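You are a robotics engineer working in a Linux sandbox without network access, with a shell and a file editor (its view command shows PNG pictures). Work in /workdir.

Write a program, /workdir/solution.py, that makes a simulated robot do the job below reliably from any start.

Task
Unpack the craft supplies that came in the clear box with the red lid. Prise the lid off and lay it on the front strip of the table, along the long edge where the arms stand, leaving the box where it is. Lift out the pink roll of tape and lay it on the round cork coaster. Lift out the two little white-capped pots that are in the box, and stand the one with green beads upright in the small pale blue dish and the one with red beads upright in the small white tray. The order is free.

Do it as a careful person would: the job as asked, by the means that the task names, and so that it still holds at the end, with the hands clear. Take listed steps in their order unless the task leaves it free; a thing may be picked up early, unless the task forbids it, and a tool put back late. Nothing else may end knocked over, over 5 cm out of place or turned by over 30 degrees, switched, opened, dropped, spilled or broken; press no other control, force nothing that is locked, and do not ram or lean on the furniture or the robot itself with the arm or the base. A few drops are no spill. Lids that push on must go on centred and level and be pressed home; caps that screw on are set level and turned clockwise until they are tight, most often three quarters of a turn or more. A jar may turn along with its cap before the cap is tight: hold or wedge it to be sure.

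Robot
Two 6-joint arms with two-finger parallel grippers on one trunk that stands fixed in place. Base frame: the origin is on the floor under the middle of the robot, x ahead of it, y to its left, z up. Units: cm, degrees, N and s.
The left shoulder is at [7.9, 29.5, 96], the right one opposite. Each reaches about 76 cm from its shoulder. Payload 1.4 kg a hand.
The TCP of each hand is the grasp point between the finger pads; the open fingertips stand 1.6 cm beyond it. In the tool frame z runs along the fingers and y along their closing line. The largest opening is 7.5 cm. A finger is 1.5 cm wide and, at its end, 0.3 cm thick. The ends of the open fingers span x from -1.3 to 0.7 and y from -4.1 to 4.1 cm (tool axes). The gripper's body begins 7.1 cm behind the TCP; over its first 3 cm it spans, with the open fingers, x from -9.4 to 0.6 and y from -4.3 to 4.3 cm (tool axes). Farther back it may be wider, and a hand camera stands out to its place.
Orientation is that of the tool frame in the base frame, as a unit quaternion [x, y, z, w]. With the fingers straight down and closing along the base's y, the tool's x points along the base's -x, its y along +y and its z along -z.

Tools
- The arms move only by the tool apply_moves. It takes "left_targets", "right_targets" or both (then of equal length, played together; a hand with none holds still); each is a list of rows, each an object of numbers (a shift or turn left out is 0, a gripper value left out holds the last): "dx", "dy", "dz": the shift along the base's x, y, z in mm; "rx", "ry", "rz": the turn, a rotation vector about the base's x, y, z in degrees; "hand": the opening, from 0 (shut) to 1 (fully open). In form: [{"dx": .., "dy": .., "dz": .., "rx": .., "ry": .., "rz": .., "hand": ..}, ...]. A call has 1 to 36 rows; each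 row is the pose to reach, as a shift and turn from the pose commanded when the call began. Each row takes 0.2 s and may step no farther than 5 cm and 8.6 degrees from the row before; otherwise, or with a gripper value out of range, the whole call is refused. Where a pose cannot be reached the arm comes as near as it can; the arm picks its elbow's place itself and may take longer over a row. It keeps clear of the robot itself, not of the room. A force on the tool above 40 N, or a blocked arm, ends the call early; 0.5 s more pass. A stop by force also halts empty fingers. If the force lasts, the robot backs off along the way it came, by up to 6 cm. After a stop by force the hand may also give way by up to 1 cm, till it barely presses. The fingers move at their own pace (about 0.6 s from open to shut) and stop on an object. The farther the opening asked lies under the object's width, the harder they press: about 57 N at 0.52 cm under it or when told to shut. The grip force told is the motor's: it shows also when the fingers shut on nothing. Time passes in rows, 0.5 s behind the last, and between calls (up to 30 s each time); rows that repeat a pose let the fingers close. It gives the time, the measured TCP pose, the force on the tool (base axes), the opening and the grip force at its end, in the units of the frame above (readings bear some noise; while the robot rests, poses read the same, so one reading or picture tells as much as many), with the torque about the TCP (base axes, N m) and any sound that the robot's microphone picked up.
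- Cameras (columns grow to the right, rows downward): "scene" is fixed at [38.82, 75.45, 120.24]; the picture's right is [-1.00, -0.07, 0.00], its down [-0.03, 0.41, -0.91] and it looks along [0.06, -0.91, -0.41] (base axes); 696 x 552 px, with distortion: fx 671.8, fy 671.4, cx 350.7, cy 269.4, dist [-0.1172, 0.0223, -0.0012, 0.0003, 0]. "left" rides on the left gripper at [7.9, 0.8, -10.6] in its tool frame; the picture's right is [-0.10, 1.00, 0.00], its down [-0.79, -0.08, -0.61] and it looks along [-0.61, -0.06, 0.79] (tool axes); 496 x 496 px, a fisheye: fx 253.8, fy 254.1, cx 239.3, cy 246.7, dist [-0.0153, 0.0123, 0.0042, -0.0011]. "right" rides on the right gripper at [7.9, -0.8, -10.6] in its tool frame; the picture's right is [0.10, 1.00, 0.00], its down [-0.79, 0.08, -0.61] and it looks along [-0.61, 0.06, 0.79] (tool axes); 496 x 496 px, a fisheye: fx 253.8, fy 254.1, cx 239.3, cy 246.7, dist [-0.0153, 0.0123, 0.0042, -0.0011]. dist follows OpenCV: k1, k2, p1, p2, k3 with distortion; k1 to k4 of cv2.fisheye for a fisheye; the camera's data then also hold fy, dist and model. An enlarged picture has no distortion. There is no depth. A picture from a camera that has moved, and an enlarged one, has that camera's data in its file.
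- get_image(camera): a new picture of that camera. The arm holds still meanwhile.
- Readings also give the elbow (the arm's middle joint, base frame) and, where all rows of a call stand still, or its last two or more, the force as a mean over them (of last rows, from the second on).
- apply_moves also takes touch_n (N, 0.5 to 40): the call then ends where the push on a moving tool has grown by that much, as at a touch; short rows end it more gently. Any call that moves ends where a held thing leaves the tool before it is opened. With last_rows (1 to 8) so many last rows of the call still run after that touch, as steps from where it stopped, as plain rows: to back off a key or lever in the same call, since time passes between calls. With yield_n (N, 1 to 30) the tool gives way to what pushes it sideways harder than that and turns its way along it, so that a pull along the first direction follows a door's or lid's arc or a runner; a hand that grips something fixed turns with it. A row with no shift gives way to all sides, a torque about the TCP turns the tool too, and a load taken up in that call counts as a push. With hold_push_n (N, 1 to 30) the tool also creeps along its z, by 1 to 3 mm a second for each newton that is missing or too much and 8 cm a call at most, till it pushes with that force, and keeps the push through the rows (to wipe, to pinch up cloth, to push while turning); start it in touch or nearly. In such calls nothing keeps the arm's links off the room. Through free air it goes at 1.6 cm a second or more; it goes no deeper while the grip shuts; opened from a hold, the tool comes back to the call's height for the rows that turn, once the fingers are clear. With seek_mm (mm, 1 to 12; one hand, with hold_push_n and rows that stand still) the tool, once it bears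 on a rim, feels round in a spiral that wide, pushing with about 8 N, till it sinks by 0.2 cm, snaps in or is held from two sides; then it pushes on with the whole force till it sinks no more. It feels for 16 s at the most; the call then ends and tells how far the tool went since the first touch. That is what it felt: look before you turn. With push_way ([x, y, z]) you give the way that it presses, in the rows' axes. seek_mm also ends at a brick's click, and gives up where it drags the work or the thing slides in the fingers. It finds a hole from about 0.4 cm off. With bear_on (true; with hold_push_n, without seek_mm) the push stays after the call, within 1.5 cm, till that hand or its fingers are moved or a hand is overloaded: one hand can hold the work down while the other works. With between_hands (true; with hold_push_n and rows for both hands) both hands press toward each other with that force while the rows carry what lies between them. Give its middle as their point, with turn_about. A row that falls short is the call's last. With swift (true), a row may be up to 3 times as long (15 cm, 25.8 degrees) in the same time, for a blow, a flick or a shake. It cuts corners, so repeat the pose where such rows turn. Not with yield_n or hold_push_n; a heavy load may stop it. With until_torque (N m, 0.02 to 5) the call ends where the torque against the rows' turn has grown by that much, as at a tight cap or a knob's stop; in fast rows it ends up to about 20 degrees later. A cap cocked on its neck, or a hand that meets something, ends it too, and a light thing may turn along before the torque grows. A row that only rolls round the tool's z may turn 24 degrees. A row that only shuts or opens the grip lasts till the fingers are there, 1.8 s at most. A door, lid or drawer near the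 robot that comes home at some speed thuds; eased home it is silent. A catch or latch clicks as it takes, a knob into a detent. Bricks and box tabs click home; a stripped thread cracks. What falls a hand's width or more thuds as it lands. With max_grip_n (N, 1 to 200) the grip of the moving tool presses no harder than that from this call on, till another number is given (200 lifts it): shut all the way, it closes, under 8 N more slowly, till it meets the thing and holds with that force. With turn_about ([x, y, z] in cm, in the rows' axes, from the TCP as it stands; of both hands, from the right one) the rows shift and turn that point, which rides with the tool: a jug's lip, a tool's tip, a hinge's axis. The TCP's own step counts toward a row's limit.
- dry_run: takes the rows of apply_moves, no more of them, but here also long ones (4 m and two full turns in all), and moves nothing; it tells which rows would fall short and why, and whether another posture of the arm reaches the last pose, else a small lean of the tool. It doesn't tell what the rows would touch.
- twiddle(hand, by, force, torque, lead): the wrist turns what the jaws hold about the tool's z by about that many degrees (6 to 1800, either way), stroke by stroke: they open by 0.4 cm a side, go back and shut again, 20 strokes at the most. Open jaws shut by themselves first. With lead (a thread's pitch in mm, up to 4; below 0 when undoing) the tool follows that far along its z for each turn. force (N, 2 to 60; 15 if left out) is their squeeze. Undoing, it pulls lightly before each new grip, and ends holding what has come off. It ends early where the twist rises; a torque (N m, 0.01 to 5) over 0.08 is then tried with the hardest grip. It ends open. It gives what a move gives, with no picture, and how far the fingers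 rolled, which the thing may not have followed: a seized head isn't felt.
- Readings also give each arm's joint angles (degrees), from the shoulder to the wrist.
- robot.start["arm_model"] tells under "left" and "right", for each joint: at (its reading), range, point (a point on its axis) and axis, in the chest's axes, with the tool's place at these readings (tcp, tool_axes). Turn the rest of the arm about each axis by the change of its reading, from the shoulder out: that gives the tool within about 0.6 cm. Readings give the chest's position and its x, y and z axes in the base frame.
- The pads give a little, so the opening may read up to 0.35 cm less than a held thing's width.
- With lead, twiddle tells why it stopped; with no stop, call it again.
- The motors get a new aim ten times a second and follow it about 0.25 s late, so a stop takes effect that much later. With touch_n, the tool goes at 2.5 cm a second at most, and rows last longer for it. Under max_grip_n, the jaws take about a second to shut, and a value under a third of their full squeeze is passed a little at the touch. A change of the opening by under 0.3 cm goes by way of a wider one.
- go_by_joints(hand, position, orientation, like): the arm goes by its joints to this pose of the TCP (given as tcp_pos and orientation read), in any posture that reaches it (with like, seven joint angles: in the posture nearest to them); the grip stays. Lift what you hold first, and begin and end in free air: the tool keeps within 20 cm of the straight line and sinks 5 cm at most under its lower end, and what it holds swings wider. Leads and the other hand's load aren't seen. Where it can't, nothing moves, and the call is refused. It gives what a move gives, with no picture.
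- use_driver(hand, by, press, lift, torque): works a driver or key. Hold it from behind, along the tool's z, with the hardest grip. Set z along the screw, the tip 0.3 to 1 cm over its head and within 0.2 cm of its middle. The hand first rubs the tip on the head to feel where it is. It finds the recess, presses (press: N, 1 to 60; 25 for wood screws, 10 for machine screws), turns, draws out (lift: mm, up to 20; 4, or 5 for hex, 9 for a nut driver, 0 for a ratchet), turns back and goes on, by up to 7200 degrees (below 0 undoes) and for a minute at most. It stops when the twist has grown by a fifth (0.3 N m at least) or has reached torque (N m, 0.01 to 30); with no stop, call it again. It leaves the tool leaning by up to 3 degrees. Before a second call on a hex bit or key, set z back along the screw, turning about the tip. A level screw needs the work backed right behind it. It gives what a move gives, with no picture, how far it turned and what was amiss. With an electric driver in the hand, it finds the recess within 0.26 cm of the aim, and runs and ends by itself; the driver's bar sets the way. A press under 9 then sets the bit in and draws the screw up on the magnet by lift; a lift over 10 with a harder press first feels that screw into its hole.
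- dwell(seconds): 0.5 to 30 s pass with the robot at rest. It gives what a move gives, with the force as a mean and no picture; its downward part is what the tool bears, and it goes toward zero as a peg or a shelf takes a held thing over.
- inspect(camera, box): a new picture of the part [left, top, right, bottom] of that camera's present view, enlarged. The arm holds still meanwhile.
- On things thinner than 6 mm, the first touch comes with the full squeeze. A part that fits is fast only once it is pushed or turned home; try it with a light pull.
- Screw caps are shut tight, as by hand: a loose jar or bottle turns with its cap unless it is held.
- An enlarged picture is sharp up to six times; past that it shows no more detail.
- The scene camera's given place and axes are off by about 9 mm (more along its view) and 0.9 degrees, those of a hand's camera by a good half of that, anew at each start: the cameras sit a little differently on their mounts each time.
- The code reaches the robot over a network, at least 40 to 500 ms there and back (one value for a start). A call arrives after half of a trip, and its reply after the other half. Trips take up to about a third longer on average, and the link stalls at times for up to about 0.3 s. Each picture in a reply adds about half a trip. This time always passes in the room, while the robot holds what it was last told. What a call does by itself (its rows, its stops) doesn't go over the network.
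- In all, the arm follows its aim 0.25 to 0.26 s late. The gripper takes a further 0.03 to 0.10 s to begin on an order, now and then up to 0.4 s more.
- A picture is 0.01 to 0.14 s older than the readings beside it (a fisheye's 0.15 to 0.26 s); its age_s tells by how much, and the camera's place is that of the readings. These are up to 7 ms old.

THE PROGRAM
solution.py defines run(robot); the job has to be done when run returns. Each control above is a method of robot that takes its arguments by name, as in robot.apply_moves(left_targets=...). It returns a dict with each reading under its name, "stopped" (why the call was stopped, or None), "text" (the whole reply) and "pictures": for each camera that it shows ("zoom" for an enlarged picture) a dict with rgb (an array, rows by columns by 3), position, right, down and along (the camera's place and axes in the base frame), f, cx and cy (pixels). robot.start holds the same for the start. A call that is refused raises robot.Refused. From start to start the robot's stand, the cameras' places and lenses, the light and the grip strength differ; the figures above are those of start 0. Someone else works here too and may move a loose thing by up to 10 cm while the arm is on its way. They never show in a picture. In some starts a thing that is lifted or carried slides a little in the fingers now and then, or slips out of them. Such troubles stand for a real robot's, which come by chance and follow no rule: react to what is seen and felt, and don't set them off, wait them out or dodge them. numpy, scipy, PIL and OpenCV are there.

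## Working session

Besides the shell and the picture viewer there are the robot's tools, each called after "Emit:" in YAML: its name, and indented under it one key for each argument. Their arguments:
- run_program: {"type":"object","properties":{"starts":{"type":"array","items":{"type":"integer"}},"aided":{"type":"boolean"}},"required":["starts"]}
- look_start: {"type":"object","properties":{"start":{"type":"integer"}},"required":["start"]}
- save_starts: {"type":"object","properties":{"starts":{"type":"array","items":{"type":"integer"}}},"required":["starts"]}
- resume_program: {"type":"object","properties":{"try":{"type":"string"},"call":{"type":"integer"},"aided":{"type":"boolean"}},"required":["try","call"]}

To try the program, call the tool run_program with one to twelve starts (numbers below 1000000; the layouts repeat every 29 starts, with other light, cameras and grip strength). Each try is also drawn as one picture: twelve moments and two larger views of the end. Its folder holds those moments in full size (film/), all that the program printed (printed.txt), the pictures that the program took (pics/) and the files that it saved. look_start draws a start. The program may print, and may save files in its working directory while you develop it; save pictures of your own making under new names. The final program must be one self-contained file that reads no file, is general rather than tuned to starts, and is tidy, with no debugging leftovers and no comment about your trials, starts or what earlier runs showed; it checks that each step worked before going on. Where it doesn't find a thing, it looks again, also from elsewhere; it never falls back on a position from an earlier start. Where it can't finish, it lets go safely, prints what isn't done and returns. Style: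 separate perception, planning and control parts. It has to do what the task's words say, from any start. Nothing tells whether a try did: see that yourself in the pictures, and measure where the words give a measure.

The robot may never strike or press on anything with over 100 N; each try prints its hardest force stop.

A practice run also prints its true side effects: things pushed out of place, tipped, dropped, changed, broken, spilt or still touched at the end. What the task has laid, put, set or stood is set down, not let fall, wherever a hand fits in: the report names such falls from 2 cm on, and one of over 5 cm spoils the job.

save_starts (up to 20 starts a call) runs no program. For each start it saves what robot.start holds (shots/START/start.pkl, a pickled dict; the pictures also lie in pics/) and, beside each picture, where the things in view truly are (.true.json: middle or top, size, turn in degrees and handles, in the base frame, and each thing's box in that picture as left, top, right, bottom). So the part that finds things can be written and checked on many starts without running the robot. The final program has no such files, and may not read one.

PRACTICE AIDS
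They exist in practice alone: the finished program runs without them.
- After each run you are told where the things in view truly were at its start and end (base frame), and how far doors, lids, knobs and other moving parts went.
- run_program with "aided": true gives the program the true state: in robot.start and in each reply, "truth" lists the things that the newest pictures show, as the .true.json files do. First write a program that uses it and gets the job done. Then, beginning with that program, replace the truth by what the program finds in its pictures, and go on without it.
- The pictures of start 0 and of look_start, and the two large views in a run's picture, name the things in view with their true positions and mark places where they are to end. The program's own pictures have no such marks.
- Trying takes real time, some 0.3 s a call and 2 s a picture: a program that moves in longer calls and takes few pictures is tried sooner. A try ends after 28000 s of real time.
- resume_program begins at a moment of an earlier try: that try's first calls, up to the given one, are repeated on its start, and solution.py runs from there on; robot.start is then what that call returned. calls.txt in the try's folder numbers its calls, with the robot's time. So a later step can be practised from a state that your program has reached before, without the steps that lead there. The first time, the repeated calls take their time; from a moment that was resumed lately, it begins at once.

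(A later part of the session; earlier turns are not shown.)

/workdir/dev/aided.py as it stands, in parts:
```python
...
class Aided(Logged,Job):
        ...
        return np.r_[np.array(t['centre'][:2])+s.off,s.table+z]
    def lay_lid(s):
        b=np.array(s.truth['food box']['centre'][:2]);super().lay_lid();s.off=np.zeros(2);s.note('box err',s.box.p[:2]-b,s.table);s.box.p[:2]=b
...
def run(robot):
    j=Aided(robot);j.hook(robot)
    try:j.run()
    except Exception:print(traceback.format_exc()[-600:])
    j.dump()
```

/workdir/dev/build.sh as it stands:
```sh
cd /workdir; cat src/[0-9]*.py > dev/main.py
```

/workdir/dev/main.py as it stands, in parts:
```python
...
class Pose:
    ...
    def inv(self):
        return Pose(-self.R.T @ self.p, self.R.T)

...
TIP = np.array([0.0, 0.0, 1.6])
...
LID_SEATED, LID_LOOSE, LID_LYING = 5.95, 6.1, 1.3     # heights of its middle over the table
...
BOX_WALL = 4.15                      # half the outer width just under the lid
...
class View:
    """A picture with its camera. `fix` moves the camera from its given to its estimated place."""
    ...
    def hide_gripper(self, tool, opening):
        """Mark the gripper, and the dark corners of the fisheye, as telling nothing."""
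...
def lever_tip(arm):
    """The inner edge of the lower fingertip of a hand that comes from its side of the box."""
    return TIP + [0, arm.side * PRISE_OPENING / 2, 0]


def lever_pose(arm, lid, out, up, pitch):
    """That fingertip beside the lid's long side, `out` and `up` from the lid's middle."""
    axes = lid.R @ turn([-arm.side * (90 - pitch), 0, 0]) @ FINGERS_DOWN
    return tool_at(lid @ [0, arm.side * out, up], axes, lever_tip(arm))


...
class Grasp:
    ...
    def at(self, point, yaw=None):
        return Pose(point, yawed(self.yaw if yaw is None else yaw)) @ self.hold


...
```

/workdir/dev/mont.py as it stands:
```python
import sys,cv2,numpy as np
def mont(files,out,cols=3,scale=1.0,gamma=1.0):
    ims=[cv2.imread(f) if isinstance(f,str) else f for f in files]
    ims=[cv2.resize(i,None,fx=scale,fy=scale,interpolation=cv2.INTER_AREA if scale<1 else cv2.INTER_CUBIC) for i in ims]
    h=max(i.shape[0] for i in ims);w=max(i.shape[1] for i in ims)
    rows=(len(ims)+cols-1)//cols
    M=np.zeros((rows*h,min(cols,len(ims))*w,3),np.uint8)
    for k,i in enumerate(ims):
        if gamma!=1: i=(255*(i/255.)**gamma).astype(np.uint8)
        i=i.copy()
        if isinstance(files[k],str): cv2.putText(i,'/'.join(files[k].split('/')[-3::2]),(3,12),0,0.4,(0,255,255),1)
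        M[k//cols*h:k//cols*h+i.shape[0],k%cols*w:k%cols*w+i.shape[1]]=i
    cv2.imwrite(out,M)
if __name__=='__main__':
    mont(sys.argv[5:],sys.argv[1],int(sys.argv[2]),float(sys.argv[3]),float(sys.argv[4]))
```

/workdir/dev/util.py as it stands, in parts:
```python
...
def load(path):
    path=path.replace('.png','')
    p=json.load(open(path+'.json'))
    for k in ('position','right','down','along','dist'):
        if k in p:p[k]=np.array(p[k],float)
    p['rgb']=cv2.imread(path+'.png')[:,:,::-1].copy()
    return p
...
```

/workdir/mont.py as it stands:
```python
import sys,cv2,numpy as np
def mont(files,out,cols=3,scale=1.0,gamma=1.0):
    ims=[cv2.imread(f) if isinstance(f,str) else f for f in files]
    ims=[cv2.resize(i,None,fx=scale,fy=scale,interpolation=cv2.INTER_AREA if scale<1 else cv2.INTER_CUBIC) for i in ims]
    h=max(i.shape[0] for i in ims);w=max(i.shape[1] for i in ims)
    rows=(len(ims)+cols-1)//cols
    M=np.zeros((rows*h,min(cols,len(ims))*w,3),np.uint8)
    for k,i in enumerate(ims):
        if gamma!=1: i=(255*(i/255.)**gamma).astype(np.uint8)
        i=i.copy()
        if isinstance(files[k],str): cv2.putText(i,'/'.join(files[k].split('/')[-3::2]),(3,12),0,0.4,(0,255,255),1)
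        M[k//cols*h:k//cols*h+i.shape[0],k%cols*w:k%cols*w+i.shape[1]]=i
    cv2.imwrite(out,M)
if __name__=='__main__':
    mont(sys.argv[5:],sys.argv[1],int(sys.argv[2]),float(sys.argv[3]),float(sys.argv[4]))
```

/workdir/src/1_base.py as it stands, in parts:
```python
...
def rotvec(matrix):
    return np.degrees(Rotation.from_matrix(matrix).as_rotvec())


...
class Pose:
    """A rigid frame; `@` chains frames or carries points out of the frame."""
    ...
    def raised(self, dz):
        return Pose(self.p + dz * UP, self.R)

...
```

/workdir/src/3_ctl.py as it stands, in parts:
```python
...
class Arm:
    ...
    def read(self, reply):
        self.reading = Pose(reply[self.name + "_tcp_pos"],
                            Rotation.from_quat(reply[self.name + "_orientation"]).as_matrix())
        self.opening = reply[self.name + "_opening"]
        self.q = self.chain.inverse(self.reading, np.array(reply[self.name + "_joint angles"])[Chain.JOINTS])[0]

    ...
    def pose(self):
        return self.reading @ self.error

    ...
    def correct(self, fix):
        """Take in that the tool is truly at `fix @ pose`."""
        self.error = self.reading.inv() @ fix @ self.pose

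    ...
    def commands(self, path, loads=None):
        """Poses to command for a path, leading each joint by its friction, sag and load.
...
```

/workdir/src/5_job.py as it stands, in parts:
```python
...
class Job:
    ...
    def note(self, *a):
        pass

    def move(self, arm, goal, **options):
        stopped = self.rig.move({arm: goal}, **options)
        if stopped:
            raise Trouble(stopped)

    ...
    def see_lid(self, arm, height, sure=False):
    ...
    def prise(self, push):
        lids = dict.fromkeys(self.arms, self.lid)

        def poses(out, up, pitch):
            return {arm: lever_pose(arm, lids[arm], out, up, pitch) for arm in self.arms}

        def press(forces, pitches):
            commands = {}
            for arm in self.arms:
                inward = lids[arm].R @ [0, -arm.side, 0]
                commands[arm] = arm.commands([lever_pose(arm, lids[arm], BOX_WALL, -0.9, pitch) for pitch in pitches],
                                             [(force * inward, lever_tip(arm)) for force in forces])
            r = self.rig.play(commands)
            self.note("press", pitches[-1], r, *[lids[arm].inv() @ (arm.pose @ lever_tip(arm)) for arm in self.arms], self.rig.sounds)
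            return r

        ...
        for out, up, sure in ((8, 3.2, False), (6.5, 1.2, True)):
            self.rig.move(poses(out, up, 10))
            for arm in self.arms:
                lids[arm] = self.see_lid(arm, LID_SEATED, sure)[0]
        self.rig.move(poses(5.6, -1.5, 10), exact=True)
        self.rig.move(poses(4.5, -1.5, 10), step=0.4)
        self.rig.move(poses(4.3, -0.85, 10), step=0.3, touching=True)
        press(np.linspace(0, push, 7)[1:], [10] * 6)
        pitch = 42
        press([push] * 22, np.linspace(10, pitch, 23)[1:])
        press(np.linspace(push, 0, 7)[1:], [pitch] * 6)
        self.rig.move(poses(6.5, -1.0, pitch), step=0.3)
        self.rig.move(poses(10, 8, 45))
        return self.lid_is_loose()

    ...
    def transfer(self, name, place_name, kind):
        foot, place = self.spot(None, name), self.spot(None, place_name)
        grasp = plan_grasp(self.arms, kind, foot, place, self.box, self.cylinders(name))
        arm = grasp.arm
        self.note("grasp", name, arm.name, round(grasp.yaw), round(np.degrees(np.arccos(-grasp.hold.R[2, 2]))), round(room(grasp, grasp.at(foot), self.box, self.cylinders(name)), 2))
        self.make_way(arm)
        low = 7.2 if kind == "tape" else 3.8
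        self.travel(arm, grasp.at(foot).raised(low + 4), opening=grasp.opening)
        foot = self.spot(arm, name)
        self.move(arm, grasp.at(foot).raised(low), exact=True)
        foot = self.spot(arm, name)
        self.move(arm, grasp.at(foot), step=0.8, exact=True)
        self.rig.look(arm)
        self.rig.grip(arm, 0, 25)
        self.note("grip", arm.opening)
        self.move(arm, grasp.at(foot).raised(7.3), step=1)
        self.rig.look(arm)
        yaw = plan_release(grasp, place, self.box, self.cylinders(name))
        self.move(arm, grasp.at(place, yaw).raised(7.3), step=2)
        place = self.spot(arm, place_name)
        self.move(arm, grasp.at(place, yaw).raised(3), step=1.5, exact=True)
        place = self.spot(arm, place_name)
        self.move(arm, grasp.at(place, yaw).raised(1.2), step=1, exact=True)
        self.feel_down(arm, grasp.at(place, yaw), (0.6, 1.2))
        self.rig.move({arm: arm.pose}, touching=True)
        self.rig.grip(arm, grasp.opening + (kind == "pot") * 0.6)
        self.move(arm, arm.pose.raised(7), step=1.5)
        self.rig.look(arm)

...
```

```bash
cd /workdir; cat > dev/vl.py <<'E'
import sys;sys.path[:0]=['/workdir/dev','/workdir']
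from aided import *
from mont import mont
def views(d):
    out=[]
    for e in pickle.load(open(d+'/views.pkl','rb')):
        v=View(dict(e['pic'],rgb=cv2.imdecode(e['png'],1)));v.pose=Pose(*e['pose']);v.hide_gripper(Pose(*e['tool']),e['opening']);v.e=e;out.append(v)
    return out
def bgr(v,g=.8):return (255*(v.rgb[:,:,::-1]/255)**g).astype(np.uint8).copy()
E
python3 - <<'E'
import sys;sys.path.insert(0,'dev')
from vl import *
ims=[]
for d,n in(('runs/019_start0',range(-8,-4)),('runs/019_start1',(-2,-1))):
    V=views(d)
    for i in n:
        v=V[i];im=bgr(v);im[v.clear==0,2]=np.minimum(im[v.clear==0,2].astype(int)+40,255);ims.append(im)
        T=Pose(*v.e['tool']);print(T@TIP,rotvec(T.R),v.e['truth']['food box']['centre'],v.e['truth']['roll of washi tape']['centre'])
import glob
ims.append(cv2.resize(cv2.imread(sorted(glob.glob('runs/019_start1/film/*'))[-1]),(496,393)))
mont(ims,'/tmp/m.png',4,.9)
E
```

```text
[61.37 18.54 83.33] [ 16.24 158.55  -3.1 ] [46.1, 6.9, 77.0] [41.6, 7.0, 75.1]
[42.93  7.5  85.54] [-131.68  101.5    23.4 ] [46.1, 6.9, 77.0] [41.6, 7.0, 75.1]
[43.09  7.42 81.25] [-131.83  101.18   23.2 ] [46.1, 6.9, 77.0] [41.6, 7.0, 75.1]
[43.07  7.63 75.77] [-131.4   100.98   23.15] [46.1, 6.9, 77.0] [41.7, 7.0, 75.3]
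[34.23 -3.46 85.36] [-118.23  119.97   15.49] [37.1, -3.5, 77.0] [32.6, -3.6, 75.1]
[34.12 -3.73 81.32] [-118.23  120.81   15.36] [37.1, -3.5, 77.0] [32.6, -3.6, 75.1]
```

View /tmp/m.png

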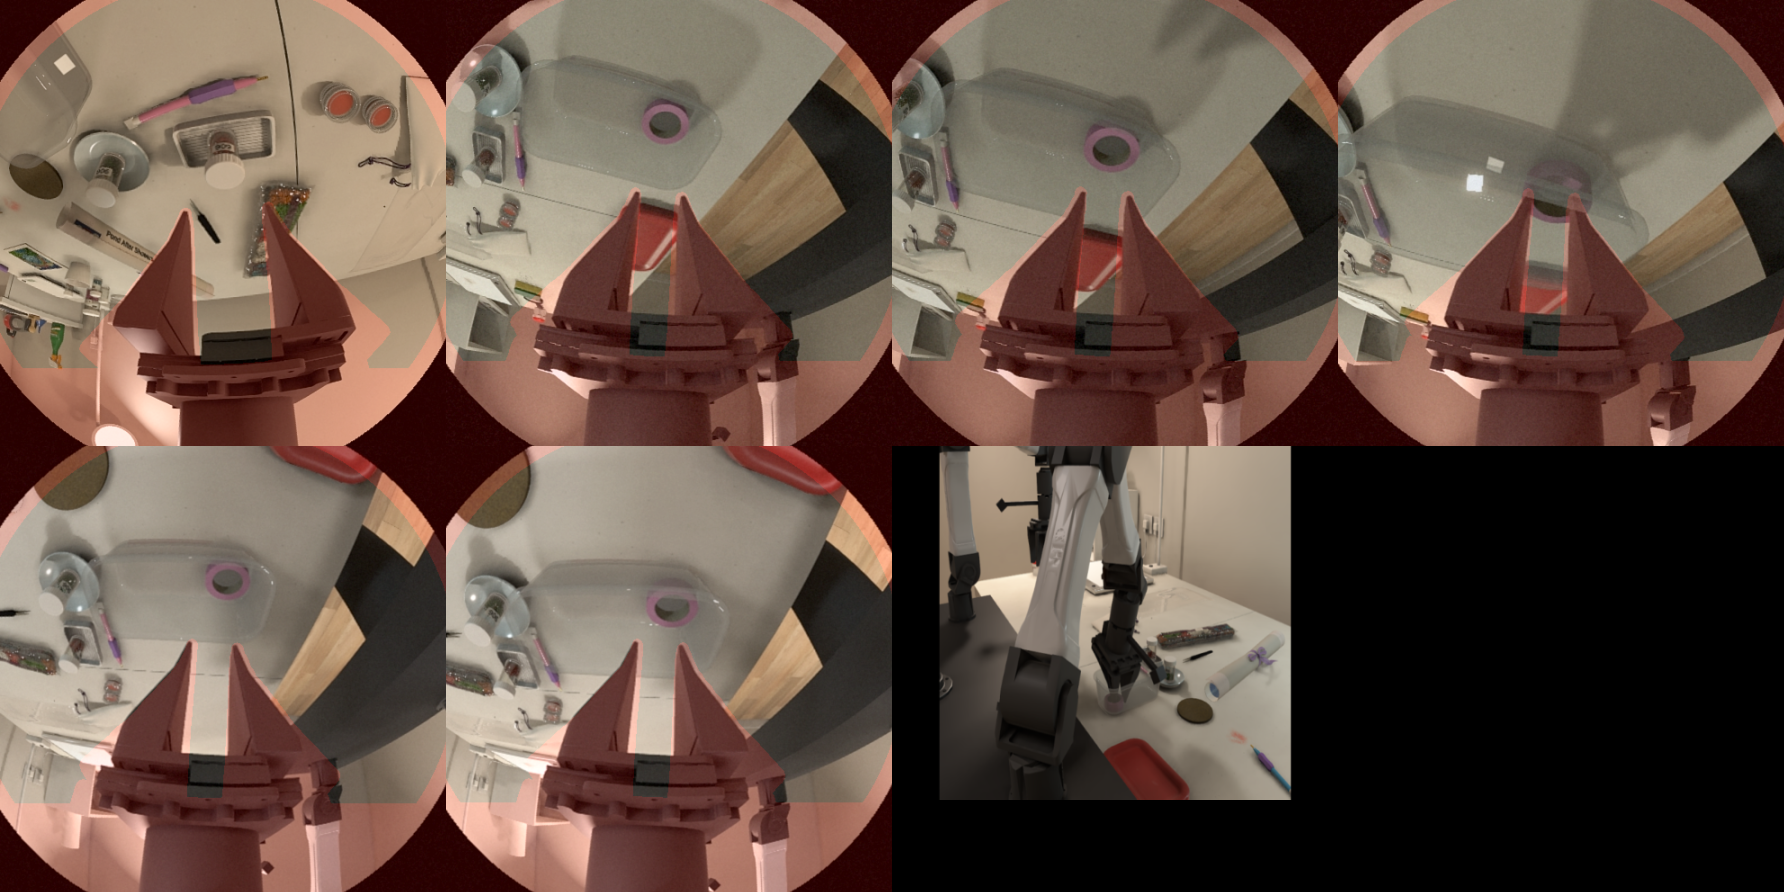

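```bash
cd /workdir; python3 - <<'E'
s=open('src/5_job.py').read()
s=s.replace("""        pitch = 42
        press([push] * 22, np.linspace(10, pitch, 23)[1:])
""","""        for pitch in (18, 26, 34, 41):
            for arm in self.arms:
                drift[arm] += 0.7 * (lids[arm].inv() @ (arm.pose @ lever_tip(arm)))[0]
            press([push] * 6, np.linspace(pitch - 8, pitch, 7)[1:])
""")
s=s.replace("""                commands[arm] = arm.commands([lever_pose(arm, lids[arm], BOX_WALL, -0.9, pitch) for pitch in pitches],
                                             [(force * inward, lever_tip(arm)) for force in forces])
""","""                commands[arm] = arm.commands([lever_pose(arm, lids[arm] @ Pose([-drift[arm] * force / push, 0, 0]), BOX_WALL, -0.9, pitch) for force, pitch in zip(forces, pitches)],
                                             [(force * inward, lever_tip(arm)) for force in forces])
""")
s=s.replace("        lids = dict.fromkeys(self.arms, self.lid)\n","        lids = dict.fromkeys(self.arms, self.lid)\n        drift = dict.fromkeys(self.arms, 0.0)\n")
s=s.replace("""        self.move(arm, grasp.at(foot), step=0.8, exact=True)
""","""        self.move(arm, grasp.at(foot), step=0.8, touching=True)
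        self.note("down", arm.pose.p - grasp.at(foot).p)
""")
s=s.replace("self.move(arm, grasp.at(foot).raised(7.3), step=1)","self.move(arm, grasp.at(foot).raised(7.3), step=1, exact=True)")
open('src/5_job.py','w').write(s)
s=open('dev/aided.py').read()
s=s.replace("    def lay_lid(s):","""    def see_lid(s,arm,height,sure=False):
        lid,v=super().see_lid(arm,height,sure)
        if height==LID_LOOSE:
            fix=Pose(np.r_[np.array(s.truth['lid']['centre'][:2])-lid.p[:2],0]);arm.correct(fix);v.pose=fix@v.pose;s.lid=fix@lid
        return s.lid,v
    def lay_lid(s):""")
s=s.replace("print(traceback.format_exc()[-600:])","print(traceback.format_exc()[-300:])")
open('dev/aided.py','w').write(s)
E
sh dev/build.sh
```

```text
(no output)
```

Emit:
run_program:
  starts: [2,3,4,5,6,7,8,9]
  aided: true

```text
start 2: the program ran to its end; ended at 182 s after 134 calls; force stops 1, the hardest at 40 N; side effects: kit box was pushed out of place; picture: runs/020_start2/film.png
truly, at the start (base frame, cm): food box middle [46.0, 2.0, 77.0], turned 0.0 degrees; roll of washi tape middle [41.5, 2.0, 75.1], turned -90.0 degrees; round cork coaster middle [58.0, -10.0, 74.2], turned -90.0 degrees; pot of green drills middle [46.2, 2.0, 76.6], turned -90.0 degrees; small glazed dish middle [60.2, 2.2, 74.8], turned -90.0 degrees; pot of red drills middle [50.8, 2.0, 76.6], turned -90.0 degrees; white drill tray middle [62.0, 13.5, 74.5], turned -96.0 degrees; lid middle [46.0, 2.0, 79.9], turned 0.0 degrees; pink drill pen middle [57.0, 12.5, 74.6], turned -87.0 degrees; lid of the clear wax pot middle [59.8, 24.0, 75.4], turned -90.0 degrees; piece of pink wax middle [59.8, 24.0, 74.8], turned -40.0 degrees; clear wax pot middle [59.8, 24.0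, 74.7], turned -90.0 degrees; lid of the clear wax pot middle [61.5, 28.5, 75.4], turned -90.0 degrees; piece of pink wax middle [61.5, 28.5, 74.8], turned -65.0 degrees; clear wax pot middle [61.5, 28.5, 74.7], turned -90.0 degrees; cream drawstring pouch middle [64.8, 37.8, 75.3]
truly, at the end (base frame, cm): food box middle [49.4, 20.3, 77.0], turned -107.0 degrees; round cork coaster middle [58.2, -10.1, 74.2], turned -90.0 degrees; small glazed dish middle [60.2, 2.2, 74.8], turned -90.0 degrees; pot of red drills middle [47.2, 15.4, 76.6], turned 163.0 degrees; white drill tray middle [64.3, 16.2, 74.5], turned -99.0 degrees; lid middle [49.4, 20.3, 80.1], turned -107.0 degrees; multi-placer of the blue drill pen middle [57.2, -35.9, 74.4], turned -102.0 degrees; blue drill pen middle [58.5, -30.0, 74.6], turned -102.0 degrees; red flat-backed gem middle [58.7, -39.3, 74.4], turned -90.0 degrees; blue flat-backed gem middle [59.1, -42.0, 74.4], turned -90.0 degrees; lid of the clear wax pot middle [59.8, 24.0, 75.4], turned -90.0 degrees; piece of pink wax middle [59.8, 24.0, 74.8], turned -40.0 degrees; clear wax pot middle [59.8, 24.0, 74.7], turned -90.0 degrees; green flat-backed gem middle [60.6, -39.6, 74.4], turned -90.0 degrees; green drill tray middle [60.0, -42.0, 74.5], turned -82.0 degrees; lid of the clear wax pot middle [61.5, 28.5, 75.4], turned -90.0 degrees
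truly, parts that move: upper arm of the tweezers turns from 0 (shut) to 3 (open) degrees: -0 at the start, -0 to -0 on the way, -0 at the end

start 3: the program ran to its end; ended at 181 s after 132 calls; force stops 0; side effects: drill pot red tipped; picture: runs/020_start3/film.png
truly, at the start (base frame, cm): food box middle [41.0, -3.0, 77.0], turned 0.0 degrees; roll of washi tape middle [36.5, -3.0, 75.1], turned -90.0 degrees; round cork coaster middle [53.0, -15.0, 74.2], turned -90.0 degrees; pot of green drills middle [41.2, -3.0, 76.6], turned -90.0 degrees; small glazed dish middle [55.2, -2.8, 74.8], turned -90.0 degrees; pot of red drills middle [45.8, -3.0, 76.6], turned -90.0 degrees; white drill tray middle [57.0, 8.5, 74.5], turned -96.0 degrees; lid middle [41.0, -3.0, 79.9], turned 0.0 degrees; blue drill pen middle [53.5, -35.0, 74.6], turned -102.0 degrees; multi-placer of the blue drill pen middle [52.2, -40.9, 74.4], turned -102.0 degrees; pink drill pen middle [52.0, 7.5, 74.6], turned -87.0 degrees; red flat-backed gem middle [53.7, -44.3, 74.4], turned -90.0 degrees; green flat-backed gem middle [55.6, -44.6, 74.4], turned -90.0 degrees; blue flat-backed gem middle [54.1, -47.0, 74.4], turned -90.0 degrees; green drill tray middle [55.0, -47.0, 74.5], turned -82.0 degrees; lid of the clear wax pot middle [54.8, 19.0, 75.4], turned -90.0 degrees
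truly, at the end (base frame, cm): food box middle [42.4, -2.4, 77.0], turned -4.0 degrees; roll of washi tape middle [53.3, -14.6, 75.2], turned -168.0 degrees; round cork coaster middle [53.1, -15.0, 74.2], turned -90.0 degrees; pot of green drills middle [55.4, -2.6, 76.6], turned -72.0 degrees; small glazed dish middle [55.2, -2.8, 74.8], turned -90.0 degrees; pot of red drills middle [55.7, 8.3, 76.1], turned -97.0 degrees; white drill tray middle [56.8, 8.5, 74.5], turned -96.0 degrees; lid middle [32.2, -24.4, 75.3], turned 89.0 degrees; blue drill pen middle [53.5, -35.0, 74.6], turned -102.0 degrees; multi-placer of the blue drill pen middle [52.2, -40.9, 74.4], turned -102.0 degrees; lid of the clear wax pot middle [56.5, 23.5, 75.4], turned -90.0 degrees; lid of the clear wax pot middle [54.8, 19.0, 75.4], turned -90.0 degrees; red flat-backed gem middle [53.7, -44.3, 74.4], turned -90.0 degrees; piece of pink wax middle [56.5, 23.5, 74.8], turned -65.0 degrees; clear wax pot middle [56.5, 23.5, 74.7], turned -90.0 degrees; piece of pink wax middle [54.8, 19.0, 74.8], turned -40.0 degrees
truly, parts that move: upper arm of the tweezers turns from 0 (shut) to 3 (open) degrees: -0 at the start, -0 to -0 on the way, -0 at the end

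start 4: the program ran to its end; ended at 159 s after 118 calls; force stops 0; side effects: none; picture: runs/020_start4/film.png
truly, at the start (base frame, cm): food box middle [36.0, 2.0, 77.0], turned 0.0 degrees; roll of washi tape middle [31.5, 2.0, 75.1], turned -90.0 degrees; round cork coaster middle [48.0, -10.0, 74.2], turned -90.0 degrees; pot of green drills middle [36.2, 2.0, 76.6], turned -90.0 degrees; small glazed dish middle [50.2, 2.2, 74.8], turned -90.0 degrees; pot of red drills middle [40.8, 2.0, 76.6], turned -90.0 degrees; white drill tray middle [52.0, 13.5, 74.5], turned -96.0 degrees; lid middle [36.0, 2.0, 79.9], turned 0.0 degrees; pink drill pen middle [47.0, 12.5, 74.6], turned -87.0 degrees; multi-placer of the pink drill pen middle [47.3, 6.5, 74.4], turned -87.0 degrees; lid of the clear wax pot middle [49.8, 24.0, 75.4], turned -90.0 degrees; piece of pink wax middle [49.8, 24.0, 74.8], turned -40.0 degrees; clear wax pot middle [49.8, 24.0, 74.7], turned -90.0 degrees; lid of the clear wax pot middle [51.5, 28.5, 75.4], turned -90.0 degrees; blue drill pen middle [48.5, -30.0, 74.6], turned -102.0 degrees; piece of pink wax middle [51.5, 28.5, 74.8], turned -65.0 degrees
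truly, at the end (base frame, cm): food box middle [36.0, 1.9, 77.0], turned -1.0 degrees; roll of washi tape middle [47.8, -9.3, 75.2], turned -160.0 degrees; round cork coaster middle [48.0, -9.8, 74.2], turned -90.0 degrees; pot of green drills middle [50.3, 2.7, 76.6], turned -107.0 degrees; small glazed dish middle [50.2, 2.2, 74.8], turned -90.0 degrees; pot of red drills middle [52.0, 13.5, 76.5], turned -123.0 degrees; white drill tray middle [52.0, 13.5, 74.5], turned -96.0 degrees; lid middle [27.7, 23.1, 75.3], turned -90.0 degrees; blue drill pen middle [48.5, -30.0, 74.6], turned -102.0 degrees; lid of the clear wax pot middle [49.8, 24.0, 75.4], turned -90.0 degrees; lid of the clear wax pot middle [51.5, 28.5, 75.4], turned -90.0 degrees; piece of pink wax middle [49.8, 24.0, 74.8], turned -40.0 degrees; clear wax pot middle [49.8, 24.0, 74.7], turned -90.0 degrees; piece of pink wax middle [51.5, 28.5, 74.8], turned -65.0 degrees; clear wax pot middle [51.5, 28.5, 74.7], turned -90.0 degrees; green drill tray middle [50.0, -42.0, 74.5], turned -82.0 degrees
truly, parts that move: upper arm of the tweezers turns from 0 (shut) to 3 (open) degrees: -0 at the start, -0 to -0 on the way, -0 at the end

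start 5: the program ran to its end; ended at 179 s after 133 calls; force stops 0; side effects: kit box was pushed out of place; picture: runs/020_start5/film.png
truly, at the start (base frame, cm): food box middle [41.0, 2.0, 77.0], turned 0.0 degrees; roll of washi tape middle [36.5, 2.0, 75.1], turned -90.0 degrees; round cork coaster middle [53.0, -10.0, 74.2], turned -90.0 degrees; pot of green drills middle [41.2, 2.0, 76.6], turned -90.0 degrees; small glazed dish middle [55.2, 2.2, 74.8], turned -90.0 degrees; pot of red drills middle [45.8, 2.0, 76.6], turned -90.0 degrees; white drill tray middle [57.0, 13.5, 74.5], turned -96.0 degrees; lid middle [41.0, 2.0, 79.9], turned 0.0 degrees; pink drill pen middle [52.0, 12.5, 74.6], turned -87.0 degrees; lid of the clear wax pot middle [54.8, 24.0, 75.4], turned -90.0 degrees; piece of pink wax middle [54.8, 24.0, 74.8], turned -40.0 degrees; clear wax pot middle [54.8, 24.0, 74.7], turned -90.0 degrees; lid of the clear wax pot middle [56.5, 28.5, 75.4], turned -90.0 degrees; piece of pink wax middle [56.5, 28.5, 74.8], turned -65.0 degrees; clear wax pot middle [56.5, 28.5, 74.7], turned -90.0 degrees; blue drill pen middle [53.5, -30.0, 74.6], turned -102.0 degrees
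truly, at the end (base frame, cm): food box middle [44.6, -1.8, 77.0], turned -2.0 degrees; roll of washi tape middle [52.7, -9.6, 75.2], turned -51.0 degrees; round cork coaster middle [53.0, -10.0, 74.2], turned -90.0 degrees; pot of green drills middle [45.0, 0.2, 76.6], turned -88.0 degrees; small glazed dish middle [55.2, 2.2, 74.8], turned -90.0 degrees; pot of red drills middle [48.3, 0.1, 76.6], turned -135.0 degrees; white drill tray middle [57.0, 13.5, 74.5], turned -96.0 degrees; lid middle [33.2, 23.4, 75.3], turned -90.0 degrees; multi-placer of the blue drill pen middle [52.2, -35.9, 74.4], turned -102.0 degrees; blue drill pen middle [53.5, -30.0, 74.6], turned -102.0 degrees; blue flat-backed gem middle [54.1, -42.0, 74.4], turned -90.0 degrees; lid of the clear wax pot middle [54.8, 24.0, 75.4], turned -90.0 degrees; lid of the clear wax pot middle [56.5, 28.5, 75.4], turned -90.0 degrees; piece of pink wax middle [54.8, 24.0, 74.8], turned -40.0 degrees; clear wax pot middle [54.8, 24.0, 74.7], turned -90.0 degrees; green drill tray middle [55.0, -42.0, 74.5], turned -82.0 degrees
truly, parts that move: upper arm of the tweezers turns from 0 (shut) to 3 (open) degrees: -0 at the start, -0 to -0 on the way, -0 at the end

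start 6: the program ran to its end; ended at 174 s after 128 calls; force stops 0; side effects: none; picture: runs/020_start6/film.png
truly, at the start (base frame, cm): food box middle [46.0, 7.0, 77.0], turned 0.0 degrees; roll of washi tape middle [41.5, 7.0, 75.1], turned -90.0 degrees; round cork coaster middle [58.0, -5.0, 74.2], turned -90.0 degrees; pot of green drills middle [46.2, 7.0, 76.6], turned -90.0 degrees; small glazed dish middle [60.2, 7.2, 74.8], turned -90.0 degrees; pot of red drills middle [50.8, 7.0, 76.6], turned -90.0 degrees; white drill tray middle [62.0, 18.5, 74.5], turned -96.0 degrees; lid middle [46.0, 7.0, 79.9], turned 0.0 degrees; pink drill pen middle [57.0, 17.5, 74.6], turned -87.0 degrees; lid of the clear wax pot middle [59.8, 29.0, 75.4], turned -90.0 degrees; piece of pink wax middle [59.8, 29.0, 74.8], turned -40.0 degrees; clear wax pot middle [59.8, 29.0, 74.7], turned -90.0 degrees; lid of the clear wax pot middle [61.5, 33.5, 75.4], turned -90.0 degrees; piece of pink wax middle [61.5, 33.5, 74.8], turned -65.0 degrees; clear wax pot middle [61.5, 33.5, 74.7], turned -90.0 degrees
truly, at the end (base frame, cm): food box middle [46.2, 6.8, 77.0], turned 1.0 degrees; roll of washi tape middle [59.0, -3.9, 75.2], turned -166.0 degrees; round cork coaster middle [58.0, -5.0, 74.2], turned -90.0 degrees; pot of green drills middle [60.3, 7.0, 76.6], turned -174.0 degrees; small glazed dish middle [60.2, 7.2, 74.8], turned -90.0 degrees; pot of red drills middle [62.3, 18.6, 76.5], turned -100.0 degrees; white drill tray middle [62.1, 18.5, 74.5], turned -96.0 degrees; lid middle [37.7, 28.5, 75.3], turned -89.0 degrees; multi-placer of the blue drill pen middle [57.2, -30.9, 74.4], turned -102.0 degrees; blue flat-backed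 gem middle [59.1, -37.0, 74.4], turned -90.0 degrees; blue drill pen middle [58.5, -25.0, 74.6], turned -102.0 degrees; lid of the clear wax pot middle [59.8, 29.0, 75.4], turned -90.0 degrees; yellow flat-backed gem middle [59.4, -39.7, 74.4], turned -90.0 degrees; green drill tray middle [60.0, -37.0, 74.5], turned -82.0 degrees; piece of pink wax middle [59.8, 29.0, 74.8], turned -40.0 degrees; clear wax pot middle [59.8, 29.0, 74.7], turned -90.0 degrees
truly, parts that move: upper arm of the tweezers turns from 0 (shut) to 3 (open) degrees: -0 at the start, -0 to -0 on the way, -0 at the end

start 7: the program ran to its end; ended at 209 s after 121 calls; force stops 0; side effects: drill pot red tipped; picture: runs/020_start7/film.png
truly, at the start (base frame, cm): food box middle [36.0, -3.0, 77.0], turned 0.0 degrees; roll of washi tape middle [31.5, -3.0, 75.1], turned -90.0 degrees; round cork coaster middle [48.0, -15.0, 74.2], turned -90.0 degrees; pot of green drills middle [36.2, -3.0, 76.6], turned -90.0 degrees; small glazed dish middle [50.2, -2.8, 74.8], turned -90.0 degrees; pot of red drills middle [40.8, -3.0, 76.6], turned -90.0 degrees; white drill tray middle [52.0, 8.5, 74.5], turned -96.0 degrees; lid middle [36.0, -3.0, 79.9], turned 0.0 degrees; blue drill pen middle [48.5, -35.0, 74.6], turned -102.0 degrees; multi-placer of the blue drill pen middle [47.2, -40.9, 74.4], turned -102.0 degrees; multi-placer of the pink drill pen middle [47.3, 1.5, 74.4], turned -87.0 degrees; green drill tray middle [50.0, -47.0, 74.5], turned -82.0 degrees; pink drill pen middle [47.0, 7.5, 74.6], turned -87.0 degrees; lid of the clear wax pot middle [49.8, 19.0, 75.4], turned -90.0 degrees; piece of pink wax middle [49.8, 19.0, 74.8], turned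 -40.0 degrees; clear wax pot middle [49.8, 19.0, 74.7], turned -90.0 degrees
truly, at the end (base frame, cm): food box middle [37.2, -2.4, 77.0], turned -13.0 degrees; roll of washi tape middle [47.8, -14.7, 75.2], turned -170.0 degrees; round cork coaster middle [48.1, -14.9, 74.2], turned -90.0 degrees; pot of green drills middle [49.7, -3.0, 76.6], turned -23.0 degrees; small glazed dish middle [50.2, -2.8, 74.8], turned -90.0 degrees; pot of red drills middle [41.4, -2.4, 75.8], turned -167.0 degrees; white drill tray middle [52.0, 8.5, 74.5], turned -96.0 degrees; lid middle [27.2, -25.0, 75.3], turned 90.0 degrees; blue drill pen middle [48.5, -35.0, 74.6], turned -102.0 degrees; multi-placer of the blue drill pen middle [47.2, -40.9, 74.4], turned -102.0 degrees; lid of the clear wax pot middle [51.5, 23.5, 75.4], turned -90.0 degrees; lid of the clear wax pot middle [49.8, 19.0, 75.4], turned -90.0 degrees; piece of pink wax middle [51.5, 23.5, 74.8], turned -65.0 degrees; clear wax pot middle [51.5, 23.5, 74.7], turned -90.0 degrees; piece of pink wax middle [49.8, 19.0, 74.8], turned -40.0 degrees; clear wax pot middle [49.8, 19.0, 74.7], turned -90.0 degrees
truly, parts that move: upper arm of the tweezers turns from 0 (shut) to 3 (open) degrees: -0 at the start, -0 to -0 on the way, -0 at the end

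start 8: the program ran to its end; ended at 191 s after 135 calls; force stops 0; side effects: drill pot red/cap is still touched; picture: runs/020_start8/film.png
truly, at the start (base frame, cm): food box middle [46.0, 2.0, 77.0], turned 0.0 degrees; roll of washi tape middle [41.5, 2.0, 75.1], turned -90.0 degrees; round cork coaster middle [58.0, -10.0, 74.2], turned -90.0 degrees; pot of green drills middle [46.2, 2.0, 76.6], turned -90.0 degrees; small glazed dish middle [60.2, 2.2, 74.8], turned -90.0 degrees; pot of red drills middle [50.8, 2.0, 76.6], turned -90.0 degrees; white drill tray middle [62.0, 13.5, 74.5], turned -96.0 degrees; lid middle [46.0, 2.0, 79.9], turned 0.0 degrees; pink drill pen middle [57.0, 12.5, 74.6], turned -87.0 degrees; lid of the clear wax pot middle [59.8, 24.0, 75.4], turned -90.0 degrees; piece of pink wax middle [59.8, 24.0, 74.8], turned -40.0 degrees; clear wax pot middle [59.8, 24.0, 74.7], turned -90.0 degrees; blue drill pen middle [58.5, -30.0, 74.6], turned -102.0 degrees; lid of the clear wax pot middle [61.5, 28.5, 75.4], turned -90.0 degrees; piece of pink wax middle [61.5, 28.5, 74.8], turned -65.0 degrees; clear wax pot middle [61.5, 28.5, 74.7], turned -90.0 degrees
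truly, at the end (base frame, cm): food box middle [45.9, 1.9, 77.0], turned 1.0 degrees; roll of washi tape middle [58.0, -9.3, 75.2], turned -160.0 degrees; round cork coaster middle [58.1, -10.0, 74.2], turned -90.0 degrees; pot of green drills middle [59.9, 2.0, 76.6], turned -169.0 degrees; small glazed dish middle [60.2, 2.2, 74.8], turned -90.0 degrees; pot of red drills middle [28.1, 31.7, 94.9], turned -92.0 degrees; white drill tray middle [62.0, 13.5, 74.5], turned -96.0 degrees; lid of the pot of red drills middle [28.8, 31.6, 96.8], turned -92.0 degrees; lid middle [37.4, 23.5, 75.3], turned -91.0 degrees; multi-placer of the blue drill pen middle [57.2, -35.9, 74.4], turned -102.0 degrees; blue drill pen middle [58.5, -30.0, 74.6], turned -102.0 degrees; lid of the clear wax pot middle [59.8, 24.0, 75.4], turned -90.0 degrees; piece of pink wax middle [59.8, 24.0, 74.8], turned -40.0 degrees; clear wax pot middle [59.8, 24.0, 74.7], turned -90.0 degrees; green drill tray middle [60.0, -42.0, 74.5], turned -82.0 degrees; lid of the clear wax pot middle [61.5, 28.5, 75.4], turned -90.0 degrees
truly, parts that move: upper arm of the tweezers turns from 0 (shut) to 3 (open) degrees: -0 at the start, -0 to -0 on the way, -0 at the end

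start 9: the program ran to its end; ended at 187 s after 124 calls; force stops 0; side effects: drill pot red tipped; picture: runs/020_start9/film.png
truly, at the start (base frame, cm): food box middle [41.0, -3.0, 77.0], turned 0.0 degrees; roll of washi tape middle [36.5, -3.0, 75.1], turned -90.0 degrees; round cork coaster middle [53.0, -15.0, 74.2], turned -90.0 degrees; pot of green drills middle [41.2, -3.0, 76.6], turned -90.0 degrees; small glazed dish middle [55.2, -2.8, 74.8], turned -90.0 degrees; pot of red drills middle [45.8, -3.0, 76.6], turned -90.0 degrees; white drill tray middle [57.0, 8.5, 74.5], turned -96.0 degrees; lid middle [41.0, -3.0, 79.9], turned 0.0 degrees; pink drill pen middle [52.0, 7.5, 74.6], turned -87.0 degrees; lid of the clear wax pot middle [54.8, 19.0, 75.4], turned -90.0 degrees; piece of pink wax middle [54.8, 19.0, 74.8], turned -40.0 degrees; clear wax pot middle [54.8, 19.0, 74.7], turned -90.0 degrees; lid of the clear wax pot middle [56.5, 23.5, 75.4], turned -90.0 degrees; piece of pink wax middle [56.5, 23.5, 74.8], turned -65.0 degrees; clear wax pot middle [56.5, 23.5, 74.7], turned -90.0 degrees; blue drill pen middle [53.5, -35.0, 74.6], turned -102.0 degrees
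truly, at the end (base frame, cm): food box middle [39.9, -5.0, 77.0], turned -6.0 degrees; roll of washi tape middle [53.0, -14.9, 75.2], turned -124.0 degrees; round cork coaster middle [53.1, -15.0, 74.2], turned -90.0 degrees; pot of green drills middle [56.4, -2.3, 76.6], turned -101.0 degrees; small glazed dish middle [55.2, -2.8, 74.8], turned -90.0 degrees; pot of red drills middle [44.6, -5.8, 75.8], turned -8.0 degrees; white drill tray middle [57.0, 8.5, 74.5], turned -96.0 degrees; lid middle [31.3, -24.4, 75.3], turned 88.0 degrees; blue drill pen middle [53.5, -35.0, 74.6], turned -102.0 degrees; lid of the clear wax pot middle [56.5, 23.5, 75.4], turned -90.0 degrees; lid of the clear wax pot middle [54.8, 19.0, 75.4], turned -90.0 degrees; piece of pink wax middle [56.5, 23.5, 74.8], turned -65.0 degrees; clear wax pot middle [56.5, 23.5, 74.7], turned -90.0 degrees; piece of pink wax middle [54.8, 19.0, 74.8], turned -40.0 degrees; clear wax pot middle [54.8, 19.0, 74.7], turned -90.0 degrees; cream drawstring pouch middle [59.8, 32.8, 75.3]
truly, parts that move: upper arm of the tweezers turns from 0 (shut) to 3 (open) degrees: -0 at the start, -0 to -0 on the way, -0 at the end
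```

```bash
cd /workdir; for d in runs/020*; do echo $d; grep -v '^lid [lru]\|^mount\|^bare\|^box err\|^press 18\|^press 34\|^press 41 \|^edge' $d/notes.txt | cut -c1-200 | tr -s ' ' | tr '\n' ';'; echo; done
```

```text
runs/020_start2
press 10 None [ 0.12 3.92 -1.07] [ 0.02 -4.06 -1.23] [];press 26.00 None [ 0.39 4.03 -1.09] [ 0.56 -4.21 -1.15] [];press 41.00 None [ 0.53 4.12 -0.91] [ 0.75 -4.39 -0.95] ['pop'];TXT 42.80 None ['heard: snap'];feel 0.35 [ 0.32 -0.08 0.02] True;lid grip 1.07 ['pop', 'snap'];TXT 57.10 stopped in row 11 (left hand): the force on the tool passed its limit at 40 N (the readings are from after the stop); the commanded pose is now the measured one [];feel 0.50 [-0.69 -0.06 4.75] True;grasp green left -44 30 0.94;down [ 4.31 -2.05 3.83];grip 0.00;feel 0.60 [ 0.16 -0.26 0.12] True;grasp red left -74 25 0.90;down [ 1.72 -1.75 3.87];grip 0.00;feel 0.60 [ 0.05 0.01 -0.18] True;grasp tape left -14 40 2.02;down [ 5.97 -0.89 6.14];grip 0.05;feel 0.60 [ 0.41 -0.28 0.73] True;
runs/020_start3
press 10 None [ 0.19 3.93 -1.09] [-0.03 -3.94 -1.14] [];press 26.00 None [ 0.64 3.93 -1.17] [ 0.41 -3.89 -1.09] [];press 41.00 None [ 0.75 3.73 -1.08] [ 0.48 -3.86 -1.1 ] ['pop'];feel 0.35 [ 0.02 -0.01 0.21] True;lid grip 1.08 ['pop'];feel 0.50 [-0.03 -0.21 0.26] True;grasp green right 2 20 0.33;down [-0.05 0.06 0.05];grip 2.96;feel 0.60 [ 0.12 0.06 -0.07] True;grasp red left -28 20 0.26;down [ 0.07 -0.2 0.44];grip 2.96;feel 0.60 [ 0.5 -0.31 0.72] True;grasp tape right 92 20 1.15;down [0.02 0.2 0.24];grip 1.00;feel 0.60 [0.26 0.14 0.18] True;
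runs/020_start4
press 10 None [-0.04 4.17 -0.81] [-0.09 -4.3 -1.32] [];press 26.00 None [ 0.54 4.19 -0.82] [ 0.26 -4.36 -1.19] [];press 41.00 None [ 0.65 4.23 -0.78] [ 0.34 -4.43 -1.06] ['pop'];feel 0.35 [ 0.06 -0.03 0.11] True;lid grip 1.07 ['pop'];feel 0.50 [-0.1 -0.04 -0.18] True;grasp green right 44 15 0.41;down [-0.06 0.07 0.01];grip 2.94;feel 0.60 [0.18 0.27 0.05] True;grasp red left 14 15 0.25;down [-0.05 -0.1 -0. ];grip 2.98;feel 0.60 [ 0.17 -0. -0.08] True;grasp tape right 89 15 0.78;down [-0. 0.04 0.31];grip 0.99;feel 0.60 [0.1 0.05 0.05] True;
runs/020_start5
press 10 None [-0.35 3.24 -2.7 ] [ 0.21 -2.81 2.64] ['pop'];press 26.00 None [ 0.6 4.26 -1.96] [ 1.09 -3.05 1.86] ['pop'];press 41.00 None [ 0.7 4.36 -1.47] [ 1.24 -4.06 0.41] ['pop'];feel 0.35 [0. 0.05 0.04] True;lid grip 1.08 ['pop'];feel 0.50 [-0.07 0.08 -0.02] True;grasp green left -32 20 -0.24;down [ 1.07 -0.52 3.12];grip 0.00;feel 0.60 [ 0.01 -0.02 -0.8 ] False;feel 1.20 [ 0.14 -0.17 -0.82] True;grasp red left 13 20 0.30;down [-0.01 0.12 3.24];grip 0.00;feel 0.60 [-0.07 0. -0.57] False;feel 1.20 [-0.03 -0.01 -1.27] False;grasp tape right -2 15 0.41;down [0.06 0.07 0.33];grip 0.96;feel 0.60 [-0.05 -0.05 0.16] True;
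runs/020_start6
press 10 None [-0.13 4.2 -1.28] [-0.11 -4.19 -1.09] [];press 26.00 None [ 0.45 4.75 -1.19] [ 0.51 -4.15 -0.9 ] [];press 41.00 None [ 0.53 5.01 -1.06] [ 0.52 -4.25 -0.89] ['pop'];feel 0.35 [ 0.1 -0.21 0.04] True;lid grip 1.08 ['pop'];feel 0.50 [0.24 0.12 0.49] True;grasp green left 59 25 0.28;down [-0.16 0.01 -0.04];grip 2.93;feel 0.60 [ 0.1 0.01 -0.26] True;grasp red left -1 20 0.32;down [0.14 0.02 0.01];grip 3.00;feel 0.60 [ 0.18 -0.06 -0.07] True;grasp tape right 89 20 0.50;down [-0.17 0.04 0.78];grip 0.96;feel 0.60 [1.03 0.57 1.65] True;
runs/020_start7
press 10 None [-0.1 3.96 -0.92] [-0.26 -4. -1.04] [];press 26.00 None [ 0.64 3.73 -0.82] [ 0.46 -4. -0.87] ['pop'];press 41.00 None [ 0.83 3.4 -0.67] [ 0.59 -3.93 -0.95] ['pop'];feel 0.35 [0.22 0.01 0.14] True;lid grip 1.09 ['pop'];feel 0.50 [ 0.02 -0.17 0.01] True;grasp green right -46 15 0.40;down [0.09 0.24 0.24];grip 2.96;feel 0.60 [0.03 0.03 0.11] True;grasp red left -1 15 0.34;down [ 0.93 -1.22 2.92];grip 1.27;feel 0.60 [-0.15 -0.11 -0.72] False;feel 1.20 [ 0.21 -0.14 -0.9 ] True;grasp tape right 89 25 0.75;down [0.16 0.21 0.28];grip 0.99;feel 0.60 [0.08 0.01 0.21] True;
runs/020_start8
press 10 None [ 0.18 4.1 -1.13] [ 0.27 -3.85 -1.01] [];press 26.00 None [ 0.31 3.88 -1.07] [ 0.55 -3.94 -0.94] [];press 41.00 None [ 0.41 3.74 -0.93] [ 0.64 -3.92 -0.9 ] ['pop'];feel 0.35 [0.1 0.01 0.07] True;lid grip 1.09 ['pop'];feel 0.50 [0.03 0.11 0.36] True;grasp green left 60 30 0.26;down [-0.14 -0.02 0.31];grip 2.90;feel 0.60 [-0.02 -0.01 -0.44] False;feel 1.20 [ 0.24 -0.15 -0.45] True;grasp red left 0 25 0.14;down [0.09 0.02 0.14];grip 3.00;feel 0.60 [ 0.02 -0.01 -0.17] True;grasp tape right 90 20 0.52;down [-0.16 -0.02 0.41];grip 0.99;feel 0.60 [-0.05 0.1 0.35] True;
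runs/020_start9
press 10 None [ 0.09 4.11 -1.18] [ 0.02 -3.97 -0.74] [];press 26.00 None [ 0.35 3.85 -1.81] [ 0.23 -2.98 1.53] ['pop'];press 41.00 None [ 0.64 3.76 -1.34] [ 0.53 -3.66 -0.18] ['pop'];feel 0.35 [-0.02 0.07 0.15] True;lid grip 1.06 ['pop'];feel 0.50 [ 0.09 -0.25 0.42] True;grasp green right 30 20 -0.23;down [-0.25 0. 0.1 ];grip 2.96;feel 0.60 [ 0.04 0.06 -0.09] True;grasp red left 0 20 0.61;down [ 1.07 -0.59 1.36];grip 3.88;feel 0.60 [-1.7 0.65 0.09] True;grasp tape right 90 15 0.67;down [0.06 0.22 0.31];grip 1.03;feel 0.60 [ 0.04 -0.1 0.28] True;
```

```bash
cd /workdir; python3 - <<'E'
import sys;sys.path.insert(0,'dev')
from vl import *
V=views('runs/020_start8');L=[v for v in V if v.e['cam']=='left']
ims=[bgr(v)[:380] for v in L[-4:]]
for v in L[-4:]:print(v.e['opening'],Pose(*v.e['tool'])@TIP,v.e['truth']['pot of red drills']['centre'])
mont(ims,'/tmp/m.png',4,.9)
E
grep -n . runs/020_start8/calls.txt | sed -n 92,112p | cut -d: -f2 | tr '\n' ';'; grep TXT runs/020_start8/notes.txt
```

```text
3.0 [51.57  2.24 83.86] [51.6, 2.2, 83.9]
2.97 [61.95 13.71 83.76] [61.8, 13.5, 83.9]
2.97 [62.15 13.49 79.66] [62.0, 13.5, 79.8]
4.79 [62.31 13.4  84.04] [62.0, 12.7, 84.3]
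92 133.6 s apply_moves;93 134.6 s apply_moves;94 134.8 s get_image;95 137.3 s apply_moves;96 137.5 s get_image;97 138.9 s apply_moves;98 139.9 s apply_moves;99 140.9 s apply_moves;100 141.1 s get_image;101 142.4 s apply_moves;102 143.3 s apply_moves;103 144.3 s apply_moves;104 146.1 s apply_moves;105 147.0 s apply_moves;106 148.7 s apply_moves;107 150.5 s apply_moves;108 150.7 s get_image;109 155.6 s apply_moves;110 159.7 s apply_moves;111 159.9 s get_image;112 161.2 s apply_moves;
```

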